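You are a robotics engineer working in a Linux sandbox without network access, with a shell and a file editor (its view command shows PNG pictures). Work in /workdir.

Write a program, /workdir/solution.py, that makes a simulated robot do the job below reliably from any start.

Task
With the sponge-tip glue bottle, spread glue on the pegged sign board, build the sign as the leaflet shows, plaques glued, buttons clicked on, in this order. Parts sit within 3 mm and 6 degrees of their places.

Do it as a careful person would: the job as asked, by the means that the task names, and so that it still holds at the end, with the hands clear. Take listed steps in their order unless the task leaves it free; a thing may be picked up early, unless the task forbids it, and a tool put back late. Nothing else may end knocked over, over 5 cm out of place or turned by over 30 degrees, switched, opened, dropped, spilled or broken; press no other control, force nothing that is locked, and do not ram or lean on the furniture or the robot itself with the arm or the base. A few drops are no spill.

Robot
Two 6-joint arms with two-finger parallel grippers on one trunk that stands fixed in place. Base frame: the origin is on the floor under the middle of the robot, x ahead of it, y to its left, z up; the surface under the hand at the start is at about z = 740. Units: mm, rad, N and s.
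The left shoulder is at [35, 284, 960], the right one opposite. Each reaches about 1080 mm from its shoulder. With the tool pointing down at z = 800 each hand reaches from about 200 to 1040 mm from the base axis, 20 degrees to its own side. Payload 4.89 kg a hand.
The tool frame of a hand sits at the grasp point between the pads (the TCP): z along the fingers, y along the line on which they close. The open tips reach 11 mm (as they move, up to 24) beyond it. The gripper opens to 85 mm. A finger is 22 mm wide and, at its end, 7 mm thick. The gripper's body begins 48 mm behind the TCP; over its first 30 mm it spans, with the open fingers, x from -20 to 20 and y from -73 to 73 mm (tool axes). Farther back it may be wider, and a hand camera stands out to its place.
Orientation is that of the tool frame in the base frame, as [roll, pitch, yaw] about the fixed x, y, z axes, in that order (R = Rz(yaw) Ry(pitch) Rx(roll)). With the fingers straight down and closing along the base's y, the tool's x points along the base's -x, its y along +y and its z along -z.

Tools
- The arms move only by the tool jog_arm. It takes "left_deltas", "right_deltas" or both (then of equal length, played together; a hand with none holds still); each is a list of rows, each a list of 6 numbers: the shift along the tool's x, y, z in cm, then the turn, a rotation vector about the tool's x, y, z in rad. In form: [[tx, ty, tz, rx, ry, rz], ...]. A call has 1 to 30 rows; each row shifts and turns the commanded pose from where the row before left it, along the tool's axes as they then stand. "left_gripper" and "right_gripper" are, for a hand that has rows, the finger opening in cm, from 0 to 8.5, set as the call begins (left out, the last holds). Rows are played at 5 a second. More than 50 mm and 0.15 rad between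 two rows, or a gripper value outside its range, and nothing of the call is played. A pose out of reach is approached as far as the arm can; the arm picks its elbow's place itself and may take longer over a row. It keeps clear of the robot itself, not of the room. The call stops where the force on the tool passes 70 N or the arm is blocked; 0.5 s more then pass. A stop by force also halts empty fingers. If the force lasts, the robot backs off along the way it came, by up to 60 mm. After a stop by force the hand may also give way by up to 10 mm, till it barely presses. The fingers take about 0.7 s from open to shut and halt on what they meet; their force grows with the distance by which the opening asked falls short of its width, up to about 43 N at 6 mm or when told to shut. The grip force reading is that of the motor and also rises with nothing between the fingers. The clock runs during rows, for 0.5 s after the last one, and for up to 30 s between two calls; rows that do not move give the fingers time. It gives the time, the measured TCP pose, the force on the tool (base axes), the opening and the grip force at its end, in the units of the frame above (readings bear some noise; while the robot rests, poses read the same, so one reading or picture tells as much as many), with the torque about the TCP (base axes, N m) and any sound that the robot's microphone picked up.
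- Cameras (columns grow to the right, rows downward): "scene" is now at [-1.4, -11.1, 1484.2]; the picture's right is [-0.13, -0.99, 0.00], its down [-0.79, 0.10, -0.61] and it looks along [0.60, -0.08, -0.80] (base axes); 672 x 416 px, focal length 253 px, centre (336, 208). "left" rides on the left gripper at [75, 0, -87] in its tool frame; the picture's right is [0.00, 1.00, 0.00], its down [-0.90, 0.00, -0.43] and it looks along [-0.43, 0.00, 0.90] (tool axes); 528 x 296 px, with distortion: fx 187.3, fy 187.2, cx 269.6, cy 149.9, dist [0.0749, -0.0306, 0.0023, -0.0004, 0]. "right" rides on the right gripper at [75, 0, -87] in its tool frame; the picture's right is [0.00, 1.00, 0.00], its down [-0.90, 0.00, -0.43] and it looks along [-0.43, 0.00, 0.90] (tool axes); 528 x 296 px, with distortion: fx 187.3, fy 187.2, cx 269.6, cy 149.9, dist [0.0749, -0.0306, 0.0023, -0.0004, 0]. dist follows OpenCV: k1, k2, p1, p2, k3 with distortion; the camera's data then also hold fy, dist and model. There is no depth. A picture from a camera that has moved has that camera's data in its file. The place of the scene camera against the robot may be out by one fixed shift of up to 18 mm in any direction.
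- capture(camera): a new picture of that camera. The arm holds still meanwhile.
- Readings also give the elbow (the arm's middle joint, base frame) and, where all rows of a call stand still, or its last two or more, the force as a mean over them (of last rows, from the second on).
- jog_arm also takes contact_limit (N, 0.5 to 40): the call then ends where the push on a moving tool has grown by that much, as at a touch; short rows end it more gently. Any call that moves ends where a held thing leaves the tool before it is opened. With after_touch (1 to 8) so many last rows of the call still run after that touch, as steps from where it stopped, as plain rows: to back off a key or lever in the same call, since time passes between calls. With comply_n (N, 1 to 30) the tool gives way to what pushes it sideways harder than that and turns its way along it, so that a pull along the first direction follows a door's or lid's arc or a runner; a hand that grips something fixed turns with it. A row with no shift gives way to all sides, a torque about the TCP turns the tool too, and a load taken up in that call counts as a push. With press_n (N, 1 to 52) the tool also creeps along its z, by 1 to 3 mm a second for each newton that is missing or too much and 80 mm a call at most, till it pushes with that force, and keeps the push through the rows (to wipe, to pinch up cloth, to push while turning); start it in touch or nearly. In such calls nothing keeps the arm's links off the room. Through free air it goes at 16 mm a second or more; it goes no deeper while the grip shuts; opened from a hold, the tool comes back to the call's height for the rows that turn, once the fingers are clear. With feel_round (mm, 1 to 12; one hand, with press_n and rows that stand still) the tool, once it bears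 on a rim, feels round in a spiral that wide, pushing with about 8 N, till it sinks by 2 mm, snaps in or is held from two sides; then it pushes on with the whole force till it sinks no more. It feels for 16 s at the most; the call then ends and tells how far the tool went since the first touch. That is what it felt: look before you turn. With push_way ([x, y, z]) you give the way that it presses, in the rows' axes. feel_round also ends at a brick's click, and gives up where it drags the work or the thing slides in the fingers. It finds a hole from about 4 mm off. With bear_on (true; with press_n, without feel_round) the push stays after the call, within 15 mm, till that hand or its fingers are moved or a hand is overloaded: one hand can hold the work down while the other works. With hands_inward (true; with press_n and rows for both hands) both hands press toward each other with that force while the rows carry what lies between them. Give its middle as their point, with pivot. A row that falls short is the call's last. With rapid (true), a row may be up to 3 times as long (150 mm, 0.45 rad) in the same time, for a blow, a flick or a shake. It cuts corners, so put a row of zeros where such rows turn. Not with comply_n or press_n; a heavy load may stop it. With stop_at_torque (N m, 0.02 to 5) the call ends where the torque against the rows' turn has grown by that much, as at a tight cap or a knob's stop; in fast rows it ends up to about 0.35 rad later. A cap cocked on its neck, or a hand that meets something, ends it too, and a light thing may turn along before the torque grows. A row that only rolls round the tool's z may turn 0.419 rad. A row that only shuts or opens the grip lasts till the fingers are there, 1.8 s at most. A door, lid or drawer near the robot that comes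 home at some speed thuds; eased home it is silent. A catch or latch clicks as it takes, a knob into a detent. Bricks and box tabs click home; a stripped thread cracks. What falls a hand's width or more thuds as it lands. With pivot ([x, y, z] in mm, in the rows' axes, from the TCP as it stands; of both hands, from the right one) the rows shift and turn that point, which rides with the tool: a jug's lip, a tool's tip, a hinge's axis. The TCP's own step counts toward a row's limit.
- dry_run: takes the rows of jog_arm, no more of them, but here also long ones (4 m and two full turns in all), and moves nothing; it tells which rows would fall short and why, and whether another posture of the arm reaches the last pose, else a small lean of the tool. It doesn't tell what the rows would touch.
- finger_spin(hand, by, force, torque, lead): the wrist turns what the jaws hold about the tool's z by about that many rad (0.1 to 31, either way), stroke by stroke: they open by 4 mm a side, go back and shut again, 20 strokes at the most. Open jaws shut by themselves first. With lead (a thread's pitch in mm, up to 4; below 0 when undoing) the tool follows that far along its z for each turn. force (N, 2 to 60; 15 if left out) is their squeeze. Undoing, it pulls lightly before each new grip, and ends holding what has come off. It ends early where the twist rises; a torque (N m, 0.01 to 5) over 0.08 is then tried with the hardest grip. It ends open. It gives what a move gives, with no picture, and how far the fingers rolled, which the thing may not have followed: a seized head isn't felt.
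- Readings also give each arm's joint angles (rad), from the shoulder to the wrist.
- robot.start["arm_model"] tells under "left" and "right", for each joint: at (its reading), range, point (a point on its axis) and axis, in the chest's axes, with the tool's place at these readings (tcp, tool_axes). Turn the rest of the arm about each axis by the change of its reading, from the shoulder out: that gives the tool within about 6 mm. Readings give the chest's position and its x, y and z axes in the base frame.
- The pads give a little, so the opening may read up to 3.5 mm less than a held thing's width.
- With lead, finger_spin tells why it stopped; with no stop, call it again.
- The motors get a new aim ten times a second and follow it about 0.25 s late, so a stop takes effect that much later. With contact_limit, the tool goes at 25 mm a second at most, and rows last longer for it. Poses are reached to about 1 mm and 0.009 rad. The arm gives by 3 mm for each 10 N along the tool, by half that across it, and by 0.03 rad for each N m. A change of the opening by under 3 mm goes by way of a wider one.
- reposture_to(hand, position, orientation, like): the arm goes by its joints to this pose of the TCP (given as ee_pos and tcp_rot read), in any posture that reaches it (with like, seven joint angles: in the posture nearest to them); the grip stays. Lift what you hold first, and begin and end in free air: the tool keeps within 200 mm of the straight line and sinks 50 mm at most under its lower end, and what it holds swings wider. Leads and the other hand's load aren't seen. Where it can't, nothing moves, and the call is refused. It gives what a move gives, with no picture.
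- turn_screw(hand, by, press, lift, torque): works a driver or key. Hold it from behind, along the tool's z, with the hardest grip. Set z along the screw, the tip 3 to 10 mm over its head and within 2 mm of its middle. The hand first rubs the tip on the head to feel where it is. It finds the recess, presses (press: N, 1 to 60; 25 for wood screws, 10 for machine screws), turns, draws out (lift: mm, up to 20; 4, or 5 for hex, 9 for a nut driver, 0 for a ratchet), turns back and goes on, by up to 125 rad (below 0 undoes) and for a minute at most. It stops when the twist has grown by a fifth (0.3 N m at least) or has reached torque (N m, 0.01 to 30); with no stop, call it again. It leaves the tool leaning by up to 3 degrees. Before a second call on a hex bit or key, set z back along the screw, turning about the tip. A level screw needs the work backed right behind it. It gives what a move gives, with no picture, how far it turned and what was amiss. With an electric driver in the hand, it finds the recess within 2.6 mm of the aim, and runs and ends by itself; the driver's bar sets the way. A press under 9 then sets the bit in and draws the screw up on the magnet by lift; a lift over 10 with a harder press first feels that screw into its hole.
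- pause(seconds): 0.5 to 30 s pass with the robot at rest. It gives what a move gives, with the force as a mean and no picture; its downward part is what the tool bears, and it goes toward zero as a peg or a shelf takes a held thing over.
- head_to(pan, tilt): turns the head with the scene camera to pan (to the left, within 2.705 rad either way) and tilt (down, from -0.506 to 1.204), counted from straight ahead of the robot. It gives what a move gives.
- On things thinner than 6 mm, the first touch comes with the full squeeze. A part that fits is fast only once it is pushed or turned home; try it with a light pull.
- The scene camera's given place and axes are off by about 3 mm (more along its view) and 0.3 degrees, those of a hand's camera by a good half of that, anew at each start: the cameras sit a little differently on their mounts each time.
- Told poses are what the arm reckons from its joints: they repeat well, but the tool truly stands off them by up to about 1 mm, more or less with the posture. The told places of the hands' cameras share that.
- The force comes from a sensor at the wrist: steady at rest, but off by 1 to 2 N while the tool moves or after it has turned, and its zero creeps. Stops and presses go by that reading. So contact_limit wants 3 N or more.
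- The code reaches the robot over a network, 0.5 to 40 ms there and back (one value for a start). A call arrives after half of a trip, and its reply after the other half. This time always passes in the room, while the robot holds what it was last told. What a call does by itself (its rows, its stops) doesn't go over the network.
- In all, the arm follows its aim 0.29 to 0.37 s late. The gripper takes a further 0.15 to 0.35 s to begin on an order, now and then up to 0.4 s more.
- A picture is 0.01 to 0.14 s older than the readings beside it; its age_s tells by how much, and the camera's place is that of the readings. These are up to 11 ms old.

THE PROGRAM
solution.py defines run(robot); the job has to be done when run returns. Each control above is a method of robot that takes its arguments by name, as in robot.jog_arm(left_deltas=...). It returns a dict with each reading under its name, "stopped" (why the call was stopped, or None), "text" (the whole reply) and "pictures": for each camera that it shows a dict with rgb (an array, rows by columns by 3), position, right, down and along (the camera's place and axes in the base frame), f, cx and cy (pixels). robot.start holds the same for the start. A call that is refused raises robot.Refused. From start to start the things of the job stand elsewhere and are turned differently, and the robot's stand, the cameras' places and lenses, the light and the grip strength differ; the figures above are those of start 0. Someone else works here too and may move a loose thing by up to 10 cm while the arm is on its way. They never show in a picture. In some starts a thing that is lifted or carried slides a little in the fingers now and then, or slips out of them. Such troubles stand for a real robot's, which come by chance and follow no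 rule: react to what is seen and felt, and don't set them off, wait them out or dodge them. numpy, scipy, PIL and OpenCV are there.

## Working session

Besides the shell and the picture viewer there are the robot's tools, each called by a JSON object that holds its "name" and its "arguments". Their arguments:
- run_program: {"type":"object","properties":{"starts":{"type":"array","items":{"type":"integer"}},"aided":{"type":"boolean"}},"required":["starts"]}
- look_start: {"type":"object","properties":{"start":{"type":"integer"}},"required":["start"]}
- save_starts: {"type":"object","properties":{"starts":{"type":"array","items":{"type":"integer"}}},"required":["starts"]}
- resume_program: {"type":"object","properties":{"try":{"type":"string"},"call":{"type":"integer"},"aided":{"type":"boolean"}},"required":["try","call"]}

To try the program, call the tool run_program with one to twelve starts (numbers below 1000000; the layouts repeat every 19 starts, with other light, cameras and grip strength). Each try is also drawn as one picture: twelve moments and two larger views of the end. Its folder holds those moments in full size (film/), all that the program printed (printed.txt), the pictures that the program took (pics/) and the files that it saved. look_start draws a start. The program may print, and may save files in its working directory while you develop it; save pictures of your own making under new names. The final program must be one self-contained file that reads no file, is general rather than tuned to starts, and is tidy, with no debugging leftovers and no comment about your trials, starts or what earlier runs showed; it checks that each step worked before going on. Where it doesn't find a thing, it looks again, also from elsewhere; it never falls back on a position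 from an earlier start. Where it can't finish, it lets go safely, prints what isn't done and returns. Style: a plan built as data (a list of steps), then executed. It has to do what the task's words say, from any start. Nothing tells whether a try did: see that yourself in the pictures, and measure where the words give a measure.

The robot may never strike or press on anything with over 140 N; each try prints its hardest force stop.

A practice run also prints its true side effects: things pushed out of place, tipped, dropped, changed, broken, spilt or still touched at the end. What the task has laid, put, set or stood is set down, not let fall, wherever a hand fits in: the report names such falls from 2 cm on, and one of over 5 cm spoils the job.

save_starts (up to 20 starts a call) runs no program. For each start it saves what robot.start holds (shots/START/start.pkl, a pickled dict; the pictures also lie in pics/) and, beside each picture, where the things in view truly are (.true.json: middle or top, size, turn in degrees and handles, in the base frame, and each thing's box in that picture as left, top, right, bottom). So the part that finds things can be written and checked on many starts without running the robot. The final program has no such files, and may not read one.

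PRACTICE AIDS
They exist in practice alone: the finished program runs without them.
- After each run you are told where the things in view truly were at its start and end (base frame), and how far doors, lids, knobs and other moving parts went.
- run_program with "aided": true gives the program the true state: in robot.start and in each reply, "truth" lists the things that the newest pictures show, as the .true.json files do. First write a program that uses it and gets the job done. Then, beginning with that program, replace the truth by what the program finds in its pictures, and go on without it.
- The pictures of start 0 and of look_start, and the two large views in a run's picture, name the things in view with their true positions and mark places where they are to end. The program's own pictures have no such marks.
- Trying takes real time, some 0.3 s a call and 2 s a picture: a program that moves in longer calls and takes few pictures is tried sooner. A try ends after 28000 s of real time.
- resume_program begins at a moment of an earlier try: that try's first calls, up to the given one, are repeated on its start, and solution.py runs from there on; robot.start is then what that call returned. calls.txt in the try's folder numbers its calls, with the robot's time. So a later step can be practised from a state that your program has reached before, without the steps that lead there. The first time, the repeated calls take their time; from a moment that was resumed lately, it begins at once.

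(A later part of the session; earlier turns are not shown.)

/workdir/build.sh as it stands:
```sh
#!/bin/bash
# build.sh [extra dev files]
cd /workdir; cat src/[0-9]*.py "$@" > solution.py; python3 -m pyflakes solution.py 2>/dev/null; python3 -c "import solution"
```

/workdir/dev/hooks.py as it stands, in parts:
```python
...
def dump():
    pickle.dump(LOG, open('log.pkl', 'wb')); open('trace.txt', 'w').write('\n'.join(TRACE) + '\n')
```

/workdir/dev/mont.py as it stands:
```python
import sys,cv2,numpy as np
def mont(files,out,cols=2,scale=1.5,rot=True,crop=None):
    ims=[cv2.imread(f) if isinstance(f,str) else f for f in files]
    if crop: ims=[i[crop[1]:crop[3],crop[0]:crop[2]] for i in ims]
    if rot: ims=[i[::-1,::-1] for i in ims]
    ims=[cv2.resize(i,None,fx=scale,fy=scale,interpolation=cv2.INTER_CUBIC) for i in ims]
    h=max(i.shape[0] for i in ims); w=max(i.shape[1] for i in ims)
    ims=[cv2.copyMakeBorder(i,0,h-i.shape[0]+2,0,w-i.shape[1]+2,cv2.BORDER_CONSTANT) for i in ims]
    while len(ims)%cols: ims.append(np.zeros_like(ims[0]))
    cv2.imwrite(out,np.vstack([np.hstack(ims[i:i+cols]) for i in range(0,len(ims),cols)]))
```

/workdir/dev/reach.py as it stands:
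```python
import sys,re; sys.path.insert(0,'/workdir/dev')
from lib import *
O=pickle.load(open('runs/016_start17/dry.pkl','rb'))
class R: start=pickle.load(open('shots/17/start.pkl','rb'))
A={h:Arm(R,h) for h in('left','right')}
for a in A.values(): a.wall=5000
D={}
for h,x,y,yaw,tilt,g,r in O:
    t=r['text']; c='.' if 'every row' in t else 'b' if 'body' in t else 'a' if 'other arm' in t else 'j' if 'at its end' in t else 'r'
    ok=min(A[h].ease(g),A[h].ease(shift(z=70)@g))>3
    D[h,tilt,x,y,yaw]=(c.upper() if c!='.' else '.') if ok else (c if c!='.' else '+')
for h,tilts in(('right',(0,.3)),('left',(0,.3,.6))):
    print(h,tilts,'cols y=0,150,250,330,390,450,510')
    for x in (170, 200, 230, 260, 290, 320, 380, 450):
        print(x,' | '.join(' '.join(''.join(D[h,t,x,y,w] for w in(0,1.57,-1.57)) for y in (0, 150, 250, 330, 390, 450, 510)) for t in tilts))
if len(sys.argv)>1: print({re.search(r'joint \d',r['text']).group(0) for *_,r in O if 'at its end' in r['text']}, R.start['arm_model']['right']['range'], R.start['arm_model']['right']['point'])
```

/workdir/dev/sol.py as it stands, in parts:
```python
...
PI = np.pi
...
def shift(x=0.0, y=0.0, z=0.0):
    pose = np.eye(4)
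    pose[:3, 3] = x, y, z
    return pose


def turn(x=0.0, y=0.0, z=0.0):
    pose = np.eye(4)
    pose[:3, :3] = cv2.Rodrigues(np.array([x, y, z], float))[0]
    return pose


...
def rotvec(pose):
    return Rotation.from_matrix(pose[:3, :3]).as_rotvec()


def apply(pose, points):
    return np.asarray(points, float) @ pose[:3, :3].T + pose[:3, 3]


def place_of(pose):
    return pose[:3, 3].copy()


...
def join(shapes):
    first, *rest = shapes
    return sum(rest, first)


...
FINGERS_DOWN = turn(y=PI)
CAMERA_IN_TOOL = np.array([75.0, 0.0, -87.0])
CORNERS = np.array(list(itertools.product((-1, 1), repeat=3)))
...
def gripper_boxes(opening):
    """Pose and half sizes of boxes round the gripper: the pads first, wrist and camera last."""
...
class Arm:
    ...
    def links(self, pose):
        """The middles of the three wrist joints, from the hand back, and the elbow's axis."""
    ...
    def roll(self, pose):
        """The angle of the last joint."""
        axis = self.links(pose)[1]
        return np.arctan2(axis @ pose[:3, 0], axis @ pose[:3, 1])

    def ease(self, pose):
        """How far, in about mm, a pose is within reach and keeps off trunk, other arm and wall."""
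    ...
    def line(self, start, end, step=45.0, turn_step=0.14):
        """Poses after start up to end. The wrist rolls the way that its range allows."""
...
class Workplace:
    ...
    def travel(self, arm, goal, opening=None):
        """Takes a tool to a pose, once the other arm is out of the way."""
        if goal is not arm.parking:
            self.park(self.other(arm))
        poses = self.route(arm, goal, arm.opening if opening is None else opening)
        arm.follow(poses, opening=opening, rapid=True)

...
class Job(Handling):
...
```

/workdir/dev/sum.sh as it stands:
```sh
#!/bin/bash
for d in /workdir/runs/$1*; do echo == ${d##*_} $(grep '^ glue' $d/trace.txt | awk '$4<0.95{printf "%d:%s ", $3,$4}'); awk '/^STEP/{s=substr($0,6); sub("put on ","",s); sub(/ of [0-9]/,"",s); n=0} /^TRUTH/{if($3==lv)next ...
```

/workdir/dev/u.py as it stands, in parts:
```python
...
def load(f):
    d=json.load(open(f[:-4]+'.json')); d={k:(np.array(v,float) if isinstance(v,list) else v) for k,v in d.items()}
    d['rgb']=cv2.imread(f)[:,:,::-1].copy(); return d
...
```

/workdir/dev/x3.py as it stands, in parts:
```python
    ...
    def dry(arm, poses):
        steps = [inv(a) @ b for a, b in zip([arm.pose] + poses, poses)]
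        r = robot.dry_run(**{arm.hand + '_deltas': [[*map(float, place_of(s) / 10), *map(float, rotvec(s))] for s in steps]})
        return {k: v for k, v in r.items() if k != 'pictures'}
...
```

```bash
cd /workdir && ./py dev/reach.py; cat dev/x3.py; python3 -c "
import pickle
O=pickle.load(open('runs/016_start17/dry.pkl','rb'))
import re
seen=set()
for *a,g,r in O:
    k=re.sub(r'[-0-9.]+','N',r['text'])
    if k not in seen: seen.add(k); print(a,{k:v for k,v in r.items() if k!='pictures'})
" | cut -c1-700 | head -8; cat shots/17/pics/000_scene.json; for r in 019_start17 020_start36; do dev/sum.sh $r 160 5; done
```

```text
right (0, 0.3) cols y=0,150,250,330,390,450,510
170 bbb bba aaa aaa aaa aaa abb | bbb bbb aaa aaa aaa aaa aaa
200 +bb +bb aaa aaa aaa abb ajj | +bb +bb aaa aaa aaa aaa aaa
230 .++ +++ abb aaa aaa abb jjj | +bb +bb abb aaa aaa aaa aaa
260 ... ... ... ... ... ... jjj | ... ... +++ a++ +++ aaa aaa
290 ... ... ... ... ... +++ jjj | ... ... ... ... ... ... ...
320 ... ... ... ... ... +++ jjj | ... ... ... ... ... ... ...
380 ... ... ... ... ... jjj jjj | ... ... ... ... ... ... +++
450 ... ... ... ... +++ jjj jjj | ... ... ... ... ... ... jjj
left (0, 0.3, 0.6) cols y=0,150,250,330,390,450,510
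170 bbb bbb bbb bbb bbb bbb bbb | bbb bbb bbb bbb bbb bbb bbb | bbb bbb bbb bbb bbb bbb bbb
200 +bb +bb bbb bbb bbb bbb bbb | +bb +bb +bb bbb bbb bbb bbb | +bb .bb .bb .BB +bb +bb .BB
230 .++ .bb bbb bbb bbb bbb bbb | ... ... ... bbb bbb bbb bbb | ... ... ... ... ... ... ...
260 ... ... bbb bbb bbb bbb bbb | ... ... ... ... +++ +++ ... | ... ... ... ... ... ... ...
290 ... ... +++ bbb bbb bbb bbb | ... ... ... ... ... ... ... | ... ... ... ... ... ... ...
320 ... ... ... +++ bbb bbb +bb | ... ... ... ... ... ... ... | ... ... ... ... ... ... ...
380 ... ... ... ... ... ... ... | ... ... ... ... ... ... ... | ... ... ... ... ... ... ...
450 ... ... ... ... ... ... ... | ... ... ... ... ... ... ... | ... ... ... ... ... ... ...

def run(robot):
    import pickle
    job = Job(robot); out = []
    def dry(arm, poses):
        steps = [inv(a) @ b for a, b in zip([arm.pose] + poses, poses)]
        r = robot.dry_run(**{arm.hand + '_deltas': [[*map(float, place_of(s) / 10), *map(float, rotvec(s))] for s in steps]})
        return {k: v for k, v in r.items() if k != 'pictures'}
    for arm in (job.right, job.left):
        job.travel(arm, shift(480, 100, 930) @ turn(z=0.6 if arm is job.right else 0) @ FINGERS_DOWN)
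        for x, y in itertools.product((170, 200, 230, 260, 290, 320, 380, 450), (0, 150, 250, 330, 390, 450, 510)):
            for yaw in (0, 1.57, -1.57):
              for tilt in ((0, .3) if arm is job.right else (0, .3, .6)):
                rad = unit(np.array([x, y, 0]) - arm.base * (1, 1, 0))
                goal = shift(x, y, 765) @ turn(*(np.cross(UP, rad) * tilt * arm.side)) @ turn(z=yaw) @ FINGERS_DOWN
                r = dry(arm, [shift(z=70) @ goal, goal])
                out.append((arm.hand, x, y, yaw, tilt, goal, r))
    pickle.dump(out, open('dry.pkl', 'wb'))
['right', 170, 0, 0, 0] {'stopped': None, 'text': "right hand would fall short: row 2 (row 2: the arm would meet the robot's body; short by 48.0 mm and 0.0 rad; no clear posture reaches the last pose from here)", 'right hand would fall short': "row 2 (row 2: the arm would meet the robot's body; short by 48.0 mm and 0.0 rad; no clear posture reaches the last pose from here)", 'truth': [{'name': 'sponge-tip glue bottle', 'centre': [288.0, -182.0, 795.0], 'size': [33.0, 33.0, 98.0], 'yaw': 140.0, 'tilt': 0, 'foot_top_z': [746.0, 844.0]}, {'name': 'pegged sign board', 'centre': [385.0, -45.0, 761.0], 'size': [160.0, 310.0, 42.0], 'yaw': -90.0, 'tilt': 0, 'foot_top_z': [740.0, 782.0]}, {'name': '
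['right', 170, 150, -1.57, 0] {'stopped': None, 'text': 'right hand would fall short: row 1, 2 (row 1: the arm would meet the other arm; short by 4.0 mm and 0.017 rad; no clear posture reaches the last pose from here)', 'right hand would fall short': 'row 1, 2 (row 1: the arm would meet the other arm; short by 4.0 mm and 0.017 rad; no clear posture reaches the last pose from here)', 'truth': [{'name': 'sponge-tip glue bottle', 'centre': [288.0, -182.0, 795.0], 'size': [33.0, 33.0, 98.0], 'yaw': 140.0, 'tilt': 0, 'foot_top_z': [746.0, 844.0]}, {'name': 'pegged sign board', 'centre': [385.0, -45.0, 761.0], 'size': [160.0, 310.0, 42.0], 'yaw': -90.0, 'tilt': 0, 'foot_top_z': [740.0, 782.0]}, {'
['right', 170, 510, 1.57, 0] {'stopped': None, 'text': "right hand would fall short: row 1, 2 (row 1: the arm would meet the robot's body; short by 27.0 mm and 0.052 rad; no clear posture reaches the last pose from here)", 'right hand would fall short': "row 1, 2 (row 1: the arm would meet the robot's body; short by 27.0 mm and 0.052 rad; no clear posture reaches the last pose from here)", 'truth': [{'name': 'sponge-tip glue bottle', 'centre': [288.0, -182.0, 795.0], 'size': [33.0, 33.0, 98.0], 'yaw': 140.0, 'tilt': 0, 'foot_top_z': [746.0, 844.0]}, {'name': 'pegged sign board', 'centre': [385.0, -45.0, 761.0], 'size': [160.0, 310.0, 42.0], 'yaw': -90.0, 'tilt': 0, 'foot_top_z': [740.0, 782.
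['right', 200, 0, 0, 0] {'stopped': None, 'text': 'every row is in reach', 'every row is in reach': '', 'truth': [{'name': 'sponge-tip glue bottle', 'centre': [288.0, -182.0, 795.0], 'size': [33.0, 33.0, 98.0], 'yaw': 140.0, 'tilt': 0, 'foot_top_z': [746.0, 844.0]}, {'name': 'pegged sign board', 'centre': [385.0, -45.0, 761.0], 'size': [160.0, 310.0, 42.0], 'yaw': -90.0, 'tilt': 0, 'foot_top_z': [740.0, 782.0]}, {'name': 'gingham plaque', 'centre': [526.0, 361.0, 750.0], 'size': [116.0, 58.0, 8.0], 'yaw': -58.0, 'tilt': 0, 'foot_top_z': [746.0, 754.0]}, {'name': 'drilled red h letter', 'centre': [322.0, 374.0, 751.0], 'size': [44.0, 48.0, 12.0], 'yaw': 179.0, 'tilt': 13, 'foot_top_z': [740.0
['right', 200, 250, 0, 0] {'stopped': None, 'text': 'right hand would fall short: row 1, 2 (row 1: the arm would meet the other arm; short by 53.0 mm and 0.105 rad; no clear posture reaches the last pose from here; it does with the tool turned by [0.192, 0.192, 0.0] rad about the base axes)', 'right hand would fall short': 'row 1, 2 (row 1: the arm would meet the other arm; short by 53.0 mm and 0.105 rad; no clear posture reaches the last pose from here; it does with the tool turned by [0.192, 0.192, 0.0] rad about the base axes)', 'truth': [{'name': 'sponge-tip glue bottle', 'centre': [288.0, -182.0, 795.0], 'size': [33.0, 33.0, 98.0], 'yaw': 140.0, 'tilt': 0, 'foot_top_z': [746.0, 844.0]},
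['right', 200, 250, 0, 0.3] {'stopped': None, 'text': 'right hand would fall short: row 1, 2 (row 1: the arm would meet the other arm; short by 34.0 mm and 0.07 rad; another posture of the arm reaches the last pose)', 'right hand would fall short': 'row 1, 2 (row 1: the arm would meet the other arm; short by 34.0 mm and 0.07 rad; another posture of the arm reaches the last pose)', 'truth': [{'name': 'sponge-tip glue bottle', 'centre': [288.0, -182.0, 795.0], 'size': [33.0, 33.0, 98.0], 'yaw': 140.0, 'tilt': 0, 'foot_top_z': [746.0, 844.0]}, {'name': 'pegged sign board', 'centre': [385.0, -45.0, 761.0], 'size': [160.0, 310.0, 42.0], 'yaw': -90.0, 'tilt': 0, 'foot_top_z': [740.0, 782.0]}, {'na
['right', 200, 510, 1.57, 0] {'stopped': None, 'text': 'right hand would fall short: row 1, 2 (row 1: joint 3 at its end (1 is at the shoulder); short by 31.0 mm and 0.052 rad; no clear posture reaches the last pose from here)', 'right hand would fall short': 'row 1, 2 (row 1: joint 3 at its end (1 is at the shoulder); short by 31.0 mm and 0.052 rad; no clear posture reaches the last pose from here)', 'truth': [{'name': 'sponge-tip glue bottle', 'centre': [288.0, -182.0, 795.0], 'size': [33.0, 33.0, 98.0], 'yaw': 140.0, 'tilt': 0, 'foot_top_z': [746.0, 844.0]}, {'name': 'pegged sign board', 'centre': [385.0, -45.0, 761.0], 'size': [160.0, 310.0, 42.0], 'yaw': -90.0, 'tilt': 0, 'foot_top_z': 
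['right', 230, 0, 1.57, 0.3] {'stopped': None, 'text': "right hand would fall short: row 2 (row 2: the arm would meet the robot's body; short by 15.0 mm and 0.0 rad; no clear posture reaches the last pose from here; it does with the tool turned by [-0.192, 0.175, 0.035] rad about the base axes)", 'right hand would fall short': "row 2 (row 2: the arm would meet the robot's body; short by 15.0 mm and 0.0 rad; no clear posture reaches the last pose from here; it does with the tool turned by [-0.192, 0.175, 0.035] rad about the base axes)", 'truth': [{'name': 'sponge-tip glue bottle', 'centre': [288.0, -182.0, 795.0], 'size': [33.0, 33.0, 98.0], 'yaw': 140.0, 'tilt': 0, 'foot_top_z': [746.0, 844
{"position": [-12.9, 0.5, 1471.6], "right": [0.0069, -1.0, 0.0], "down": [-0.8812, -0.0061, -0.4728], "along": [0.4727, 0.0033, -0.8812], "f": 335.5, "cx": 336.0, "cy": 208.0, "age_s": 0.029}== start17
drag_out find_again drag_out find_again [plaque 3] TRUTH 54 red h [327. 373. 751.] -175.00 12
tamp tamp [long rail 2] SETBACK the long rail doesnt go home view 122 [0.78 0.51 0.51] [mount, tamp]
tamp [button 4] SETBACK the fingers met something beside the button view 151 [1. 1. 0.22] [mount, fetch, take, pick_up, close_on]
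 SETBACK the fingers met something beside the button view 164 [0.99 0.98 0.28] [mount, fetch, take, pick_up, close_on]
 SETBACK the fingers met something beside the button view 177 [1. 0.99 0.2 ] [mount, fetch, take, pick_up, close_on]
drag_out find_again drag_out find_again SETBACK a pose is out of reach view 195 [0.67 0.65 0.44] [pick_up, travel, follow, _play2, play]

== start36
[find the board and the parts] found red h [-418. -63. -2.] tilt 13 d 1.10 view 22
 found snowflake [110. 146. -4.] tilt 19 d 3.24 view 22
[plaque 1] DROP 0.50 [-105.09 54.7 47.22]
 TRUTH 25 plaque [402. 155. 750.] 38.00 0
 found red h [-419. -63. -2.] tilt 13 d 1.29 view 35
 found snowflake [109. 146. -4.] tilt 19 d 1.25 view 35
[plaque 2] SETBACK stopped in row 8 (left hand): the held thing left the tool view 42 [0.7 0.7 0.88] [_trav2, travel, follow, _play2, play]
 TRUTH 43 plaque [526. 349. 750.] -65.00 0
drag_out [plaque 3] TRUTH 58 red h [309. 427. 747.] 171.00 1
 TRUTH 59 red h [305. 441. 746.] 173.00 0
find_again drag_out find_again TRUTH 66 red o [519. 193. 752.] -172.00 0
drag_out find_again TRUTH 71 red o [531. 186. 752.] -172.00 0
drag_out find_again find_again find_again find_again find_again find_again [red O 1] DROP 0.70 [26.44 94.71 42.35]
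 TRUTH 131 red o [453. 32. 766.] 125.00 5
[red O 3] DROP 0.80 [ 27.46 -93.86 39.5 ]
 TRUTH 154 red o [308. -65. 774.] 93.00 17
 found red o [ 20. -77. 21.] tilt 17 d 2.97 view 164
put_aside SETBACK there is no room for the red O view 166 [0.79 0.79 0.78] [mount, fetch, take, put_aside]
put_aside [button 1] DROP 0.89 [-71.77 143.28 49.2 ]
drag_out find_again TRUTH 218 board [397. -21. 761.] -81.00 0
drag_out drag_out find_again TRUTH 226 board [399. 0. 761.] -79.00 0
find_again find_again SETBACK the button cant be picked up view 240 [0.72 0.69 0.46] [mount, fetch, take]
drag_out drag_out find_again drag_out find_again FAILED the fingers met something beside the button
[button 2] DROP 0.82 [ -33.66 -121.78 46.59]
drag_out find_again TRUTH 303 board [385. 82. 761.] -45.00 0
 SETBACK the fingers met something beside the button view 307 [0.53 0.35 0.91] [mount, fetch, take, pick_up, close_on]
drag_out find_again TRUTH 321 board [408. 120. 761.] -52.00 0
drag_out find_again drag_out drag_out find_again drag_out drag_out drag_out find_again FAILED the fingers met something beside the button
```

```bash
cd /workdir && cat > dev/x6.py <<'E'


def run(robot):
    import pickle
    job = Job(robot); out = []
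    rng = np.random.default_rng(int(abs(robot.start['left_ee_pos'][0] * 10 + robot.start['right_ee_pos'][1] * 1000)))
    def dry(arm, poses):
        steps = [inv(a) @ b for a, b in zip([arm.pose] + poses, poses)]
        return robot.dry_run(**{arm.hand + '_deltas': [[*map(float, place_of(s) / 10), *map(float, rotvec(s))] for s in steps]})['text'], len(steps)
    for arm in (job.right, job.left):
        arm.wall = 5000
        for w in (0, 60):
            job.travel(arm, shift(380, 200 * arm.side, 1080) @ FINGERS_DOWN, w)
            n = 0
            while n < 110:
                goal = shift(rng.uniform(160, 300), arm.side * rng.uniform(-120, 480), rng.uniform(755, 850)) @ turn(z=rng.uniform(-PI, PI)) @ turn(y=rng.choice([0, .25, -.25, .5, -.5, .75, -.75])) @ FINGERS_DOWN
                if not -35 < min(arm.ease(goal), arm.ease(shift(z=60) @ goal)) < 45 or abs(arm.roll(goal)) > 2.7: continue
                n += 1
                out.append((arm.hand, w, goal, *dry(arm, arm.line(arm.pose, shift(130, 0, 60) @ goal, 900, 1.2) + [goal])))
    pickle.dump(out, open('dry.pkl', 'wb'))
E
./build.sh dev/x6.py
```

```text
(no output)
```

{"name": "run_program", "arguments": {"starts": [17,36,55,74], "aided": true}}

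```text
start 17: the program ran to its end; ended at 14 s after 446 calls; force stops 0; side effects: none; picture: runs/023_start17/film.png
truly, at the start (base frame, mm): sponge-tip glue bottle middle [288.0, -182.0, 795.0], turned 140.0 degrees; pegged sign board middle [385.0, -45.0, 761.0], turned -90.0 degrees; gingham plaque middle [526.0, 361.0, 750.0], turned -58.0 degrees; drilled red h letter middle [322.0, 374.0, 751.0], turned 179.0 degrees; drilled red o letter middle [512.0, 197.0, 752.0], turned -172.0 degrees; gingham plaque middle [345.0, 287.0, 750.0], turned 1.0 degrees; drilled green h letter middle [313.0, 111.0, 752.0], turned 118.0 degrees; drilled green o letter middle [260.0, 199.0, 752.0], turned -103.0 degrees; gingham plaque middle [232.0, 351.0, 748.0], turned 75.0 degrees; drilled red h letter middle [491.0, 83.0, 752.0], turned -99.0 degrees; drilled red o letter middle [407.0, 90.0, 752.0], turned 124.0 degrees; long frame rail middle [396.0, -355.0, 756.0], turned -90.0 degrees; short frame rail middle [314.0, -305.0, 756.0], turned 0.0 degrees; gold snowflake middle [531.0, -154.0, 749.0], turned 5.0 degrees; long frame rail middle [421.0, -406.0, 756.0], turned 97.0 degrees; short frame rail middle [539.0, -323.0, 756.0], turned 1.0 degrees
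truly, at the end (base frame, mm): sponge-tip glue bottle middle [288.0, -182.0, 795.0], turned 140.0 degrees; pegged sign board middle [385.0, -45.0, 761.0], turned -90.0 degrees; gingham plaque middle [526.0, 361.0, 750.0], turned -58.0 degrees; drilled red h letter middle [322.0, 374.0, 751.0], turned 179.0 degrees; drilled red o letter middle [512.0, 197.0, 752.0], turned -172.0 degrees; gingham plaque middle [345.0, 287.0, 750.0], turned 1.0 degrees; drilled green h letter middle [313.0, 111.0, 752.0], turned 118.0 degrees; drilled green o letter middle [260.0, 199.0, 752.0], turned -103.0 degrees; gingham plaque middle [232.0, 351.0, 748.0], turned 75.0 degrees; drilled red h letter middle [491.0, 83.0, 752.0], turned -99.0 degrees; drilled red o letter middle [407.0, 90.0, 752.0], turned 124.0 degrees; long frame rail middle [396.0, -355.0, 756.0], turned -90.0 degrees; short frame rail middle [314.0, -305.0, 756.0], turned 0.0 degrees; gold snowflake middle [531.0, -154.0, 749.0], turned 5.0 degrees; long frame rail middle [421.0, -406.0, 756.0], turned 97.0 degrees; short frame rail middle [539.0, -323.0, 756.0], turned 1.0 degrees

start 36: the program ran to its end; ended at 28 s after 446 calls; force stops 0; side effects: none; picture: runs/023_start36/film.png
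truly, at the start (base frame, mm): sponge-tip glue bottle middle [288.0, -182.0, 795.0], turned 140.0 degrees; pegged sign board middle [385.0, -45.0, 761.0], turned -90.0 degrees; gingham plaque middle [526.0, 361.0, 750.0], turned -58.0 degrees; drilled red h letter middle [322.0, 374.0, 751.0], turned 179.0 degrees; drilled red o letter middle [512.0, 197.0, 752.0], turned -172.0 degrees; gingham plaque middle [345.0, 287.0, 750.0], turned 1.0 degrees; drilled green h letter middle [313.0, 111.0, 752.0], turned 118.0 degrees; drilled green o letter middle [260.0, 199.0, 752.0], turned -103.0 degrees; gingham plaque middle [232.0, 351.0, 748.0], turned 75.0 degrees; drilled red h letter middle [491.0, 83.0, 752.0], turned -99.0 degrees; drilled red o letter middle [407.0, 90.0, 752.0], turned 124.0 degrees; long frame rail middle [396.0, -355.0, 756.0], turned -90.0 degrees; short frame rail middle [314.0, -305.0, 756.0], turned 0.0 degrees; gold snowflake middle [531.0, -154.0, 749.0], turned 5.0 degrees; long frame rail middle [421.0, -406.0, 756.0], turned 97.0 degrees; short frame rail middle [539.0, -323.0, 756.0], turned 1.0 degrees
truly, at the end (base frame, mm): sponge-tip glue bottle middle [288.0, -182.0, 795.0], turned 140.0 degrees; pegged sign board middle [385.0, -45.0, 761.0], turned -90.0 degrees; gingham plaque middle [526.0, 361.0, 750.0], turned -58.0 degrees; drilled red h letter middle [322.0, 374.0, 751.0], turned 179.0 degrees; drilled red o letter middle [512.0, 197.0, 752.0], turned -172.0 degrees; gingham plaque middle [345.0, 287.0, 750.0], turned 1.0 degrees; drilled green h letter middle [313.0, 111.0, 752.0], turned 118.0 degrees; drilled green o letter middle [260.0, 199.0, 752.0], turned -103.0 degrees; gingham plaque middle [232.0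, 351.0, 748.0], turned 75.0 degrees; drilled red h letter middle [491.0, 83.0, 752.0], turned -99.0 degrees; drilled red o letter middle [407.0, 90.0, 752.0], turned 124.0 degrees; long frame rail middle [396.0, -355.0, 756.0], turned -90.0 degrees; short frame rail middle [314.0, -305.0, 756.0], turned 0.0 degrees; gold snowflake middle [531.0, -154.0, 749.0], turned 5.0 degrees; long frame rail middle [421.0, -406.0, 756.0], turned 97.0 degrees; short frame rail middle [539.0, -323.0, 756.0], turned 1.0 degrees

start 55: the program ran to its end; ended at 16 s after 446 calls; force stops 0; side effects: none; picture: runs/023_start55/film.png
truly, at the start (base frame, mm): sponge-tip glue bottle middle [288.0, -182.0, 795.0], turned 140.0 degrees; pegged sign board middle [385.0, -45.0, 761.0], turned -90.0 degrees; gingham plaque middle [526.0, 361.0, 750.0], turned -58.0 degrees; drilled red h letter middle [322.0, 374.0, 751.0], turned 179.0 degrees; drilled red o letter middle [512.0, 197.0, 752.0], turned -172.0 degrees; gingham plaque middle [345.0, 287.0, 750.0], turned 1.0 degrees; drilled green h letter middle [313.0, 111.0, 752.0], turned 118.0 degrees; drilled green o letter middle [260.0, 199.0, 752.0], turned -103.0 degrees; gingham plaque middle [232.0, 351.0, 748.0], turned 75.0 degrees; drilled red h letter middle [491.0, 83.0, 752.0], turned -99.0 degrees; drilled red o letter middle [407.0, 90.0, 752.0], turned 124.0 degrees; long frame rail middle [396.0, -355.0, 756.0], turned -90.0 degrees; short frame rail middle [314.0, -305.0, 756.0], turned 0.0 degrees; gold snowflake middle [531.0, -154.0, 749.0], turned 5.0 degrees; long frame rail middle [421.0, -406.0, 756.0], turned 97.0 degrees; short frame rail middle [539.0, -323.0, 756.0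], turned 1.0 degrees
truly, at the end (base frame, mm): sponge-tip glue bottle middle [288.0, -182.0, 795.0], turned 140.0 degrees; pegged sign board middle [385.0, -45.0, 761.0], turned -90.0 degrees; gingham plaque middle [526.0, 361.0, 750.0], turned -58.0 degrees; drilled red h letter middle [322.0, 374.0, 751.0], turned 179.0 degrees; drilled red o letter middle [512.0, 197.0, 752.0], turned -172.0 degrees; gingham plaque middle [345.0, 287.0, 750.0], turned 1.0 degrees; drilled green h letter middle [313.0, 111.0, 752.0], turned 118.0 degrees; drilled green o letter middle [260.0, 199.0, 752.0], turned -103.0 degrees; gingham plaque middle [232.0, 351.0, 748.0], turned 75.0 degrees; drilled red h letter middle [491.0, 83.0, 752.0], turned -99.0 degrees; drilled red o letter middle [407.0, 90.0, 752.0], turned 124.0 degrees; long frame rail middle [396.0, -355.0, 756.0], turned -90.0 degrees; short frame rail middle [314.0, -305.0, 756.0], turned 0.0 degrees; gold snowflake middle [531.0, -154.0, 749.0], turned 5.0 degrees; long frame rail middle [421.0, -406.0, 756.0], turned 97.0 degrees; short frame rail middle [539.0, -323.0, 756.0], turned 1.0 degrees

start 74: the program ran to its end; ended at 12 s after 446 calls; force stops 0; side effects: none; picture: runs/023_start74/film.png
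truly, at the start (base frame, mm): sponge-tip glue bottle middle [288.0, -182.0, 795.0], turned 140.0 degrees; pegged sign board middle [385.0, -45.0, 761.0], turned -90.0 degrees; gingham plaque middle [526.0, 361.0, 750.0], turned -58.0 degrees; drilled red h letter middle [322.0, 375.0, 751.0], turned 179.0 degrees; drilled red o letter middle [512.0, 197.0, 752.0], turned -172.0 degrees; gingham plaque middle [345.0, 287.0, 750.0], turned 1.0 degrees; drilled green h letter middle [313.0, 111.0, 752.0], turned 118.0 degrees; drilled green o letter middle [260.0, 199.0, 752.0], turned -103.0 degrees; gingham plaque middle [232.0, 351.0, 748.0], turned 75.0 degrees; drilled red h letter middle [491.0, 83.0, 752.0], turned -99.0 degrees; drilled red o letter middle [407.0, 90.0, 752.0], turned 124.0 degrees; long frame rail middle [396.0, -355.0, 756.0], turned -90.0 degrees; short frame rail middle [314.0, -305.0, 756.0], turned 0.0 degrees; gold snowflake middle [531.0, -154.0, 749.0], turned 5.0 degrees; long frame rail middle [421.0, -406.0, 756.0], turned 98.0 degrees; short frame rail middle [539.0, -323.0, 756.0], turned 1.0 degrees
truly, at the end (base frame, mm): sponge-tip glue bottle middle [288.0, -182.0, 795.0], turned 140.0 degrees; pegged sign board middle [385.0, -45.0, 761.0], turned -90.0 degrees; gingham plaque middle [526.0, 361.0, 750.0], turned -58.0 degrees; drilled red h letter middle [322.0, 375.0, 751.0], turned 179.0 degrees; drilled red o letter middle [512.0, 197.0, 752.0], turned -172.0 degrees; gingham plaque middle [345.0, 287.0, 750.0], turned 1.0 degrees; drilled green h letter middle [313.0, 111.0, 752.0], turned 118.0 degrees; drilled green o letter middle [260.0, 199.0, 752.0], turned -103.0 degrees; gingham plaque middle [232.0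, 351.0, 748.0], turned 75.0 degrees; drilled red h letter middle [491.0, 83.0, 752.0], turned -99.0 degrees; drilled red o letter middle [407.0, 90.0, 752.0], turned 124.0 degrees; long frame rail middle [396.0, -355.0, 756.0], turned -90.0 degrees; short frame rail middle [314.0, -305.0, 756.0], turned 0.0 degrees; gold snowflake middle [531.0, -154.0, 749.0], turned 5.0 degrees; long frame rail middle [421.0, -406.0, 756.0], turned 98.0 degrees; short frame rail middle [539.0, -323.0, 756.0], turned 1.0 degrees
```

```bash
cd /workdir && cat > dev/reach2.py <<'E'
from lib import *
import re
from collections import Counter
class R: start=pickle.load(open('shots/17/start.pkl','rb'))
A={h:Arm(R,h) for h in('left','right')}
for a in A.values(): a.wall=5000
O=[]
for f in glob.glob('runs/023*/dry.pkl'):
    for h,w,g,t,n in pickle.load(open(f,'rb')):
        m=re.search(r'fall short: row ([\d, ]+) \(row \d+: ([^;]*); short by ([\d.]+)',t)
        O.append((A[h],w,g,None if not m else (m.group(1)==str(n),m.group(2),float(m.group(3)))))
if __name__=='__main__':
    print(Counter((o[3] and o[3][:2]) for o in O), A['left'].base, A['right'].base)
    E=np.array([a.ease(g) for a,w,g,r in O]); ok=np.array([r is None for *_,r in O])
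    for lo in range(-35,60,10): m=(E>=lo)&(E<lo+10); print(lo,m.sum(),ok[m].mean().round(2))
    import matplotlib; matplotlib.use('Agg'); import matplotlib.pyplot as plt
E
./py dev/reach2.py 2>&1 | tail -15; cat > /tmp/a.py <<'E'
from reach2 import *
from scipy.optimize import differential_evolution
O=[o for o in O if o[3] is None or (o[3][0] and 'body' in o[3][1])]
ok=np.array([r is None for *_,r in O])
def corners(w): return np.vstack([apply(p,CORNERS*h) for p,h in gripper_boxes(w)])
for useW in (None,85,60):
  P=np.array([apply(g,corners(useW or w)) for a,w,g,r in O])
  rad=np.array([norm((a.links(g)[0][0]-a.base)[:2]) for a,w,g,r in O])
  m=rad>330
  print(useW,m.sum(),ok[m].mean())
  best=[]
  for Z in (770,780,790,800,810,820,840,860,900,1000):
    for X in (60,80,100,110,120,130,140):
        d=np.hypot(np.maximum(P[m,:,0]-X,0),np.maximum(P[m,:,2]-Z,0)).min(1)
        best+=[(((d>t)!=ok[m]).sum(),X,Z,t) for t in range(0,100,2)]
  print(sorted(best)[:5])
E
./py /tmp/a.py
```

```text
-35 241 0.56
-25 227 0.72
-15 235 0.86
-5 227 0.9
5 247 0.93
15 200 0.95
25 194 0.97
35 189 0.95
45 0 nan
55 0 nan
Traceback (most recent call last):
  File "/workdir/dev/reach2.py", line 16, in <module>
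    import matplotlib; matplotlib.use('Agg'); import matplotlib.pyplot as plt
    ^^^^^^^^^^^^^^^^^
ModuleNotFoundError: No module named 'matplotlib'
None 966 0.8799171842650103
[(np.int64(13), 130, 780, 30), (np.int64(15), 130, 780, 32), (np.int64(15), 140, 790, 18), (np.int64(16), 140, 790, 20), (np.int64(17), 120, 770, 44)]
85 966 0.8799171842650103
[(np.int64(55), 100, 770, 52), (np.int64(55), 120, 780, 32), (np.int64(57), 100, 770, 54), (np.int64(57), 110, 770, 44), (np.int64(58), 110, 770, 46)]
60 966 0.8799171842650103
[(np.int64(44), 110, 770, 46), (np.int64(45), 130, 780, 30), (np.int64(45), 140, 790, 18), (np.int64(46), 130, 780, 24), (np.int64(46), 140, 790, 16)]
```

```bash
cd /workdir && sed -i '/matplotlib/d' dev/reach2.py && ./py dev/reach2.py | head -1; cat > /tmp/a.py <<'E'
from reach2 import *
O=[o for o in O if o[3] is None or (o[3][0])]
ok=np.array([r is None for *_,r in O])
def corners(w): return np.vstack([apply(p,CORNERS*h) for p,h in gripper_boxes(w)])
P=np.array([apply(g,corners(w)) for a,w,g,r in O])
slab=np.hypot(np.maximum(P[:,:,0]-130,0),np.maximum(P[:,:,2]-780,0)).min(1)
W=np.array([a.links(g)[0] for a,w,g,r in O]); B=np.array([a.base for a,*_ in O])
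rad=norm((W[:,0]-B)[:,:2],axis=1)
cyl=norm((P-B[:,None])[...,:2],axis=2).min(1)
def hist(n,v,m,b):
    print(n,' '.join(f'{lo}:{(~ok[m&(v>=lo)&(v<hi)]).sum()}/{(m&(v>=lo)&(v<hi)).sum()}' for lo,hi in zip(b,b[1:])))
hist('slab',slab,(rad>300)&(cyl>130),range(0,70,4))
hist('rad',rad,(slab>38)&(cyl>130),range(245,330,5))
hist('cyl',cyl,(slab>38)&(rad>290),range(40,170,8))
for i in np.flatnonzero(~ok&(slab>34)&(rad>285)&(cyl>100)):
    a,w,g,r=O[i]; print(a.hand[0],w,np.rint(place_of(g)),'wr',np.rint(W[i,0]),'cam',np.rint(apply(g,CAMERA_IN_TOOL)),int(slab[i]),int(rad[i]),int(cyl[i]),int(a.ease(g)),r[1][-10:],r[2])
E
./py /tmp/a.py | cut -c1-330 | head -50
```

```text
Counter({None: 1493, (True, "the arm would meet the robot's body"): 267}) [ 59.9 420.  959.9] [  59.9 -420.   959.9]
slab 0:5/5 4:7/7 8:14/14 12:16/16 16:23/23 20:17/17 24:27/27 28:22/32 32:7/45 36:0/44 40:0/42 44:0/42 48:0/53 52:0/53 56:0/49 60:0/59 64:0/56
rad 245:0/0 250:17/34 255:9/24 260:9/27 265:15/38 270:10/30 275:4/51 280:0/31 285:0/44 290:0/61 295:0/42 300:0/39 305:0/40 310:0/41 315:0/42 320:0/50
cyl 40:0/0 48:0/0 56:0/0 64:0/0 72:0/0 80:0/0 88:0/0 96:0/0 104:0/3 112:0/4 120:0/3 128:0/12 136:0/15 144:0/16 152:0/21 160:0/10
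l 0 [179.  37. 814.] wr [ 238.   51. 1048.] cam [129.  25. 917.] 34 409 340 -10 bot's body 4.0
l 60 [176. -42. 823.] wr [ 330. -100. 1000.] cam [180. -44. 937.] 35 585 429 28 bot's body 4.0/workdir/dev/reach2.py:15: RuntimeWarning: Mean of empty slice.
  for lo in range(-35,60,10): m=(E>=lo)&(E<lo+10); print(lo,m.sum(),ok[m].mean().round(2))
numpy/_core/_methods.py:144: RuntimeWarning: invalid value encountered in scalar divide
  ret = ret.dtype.type(ret / rcount)
```

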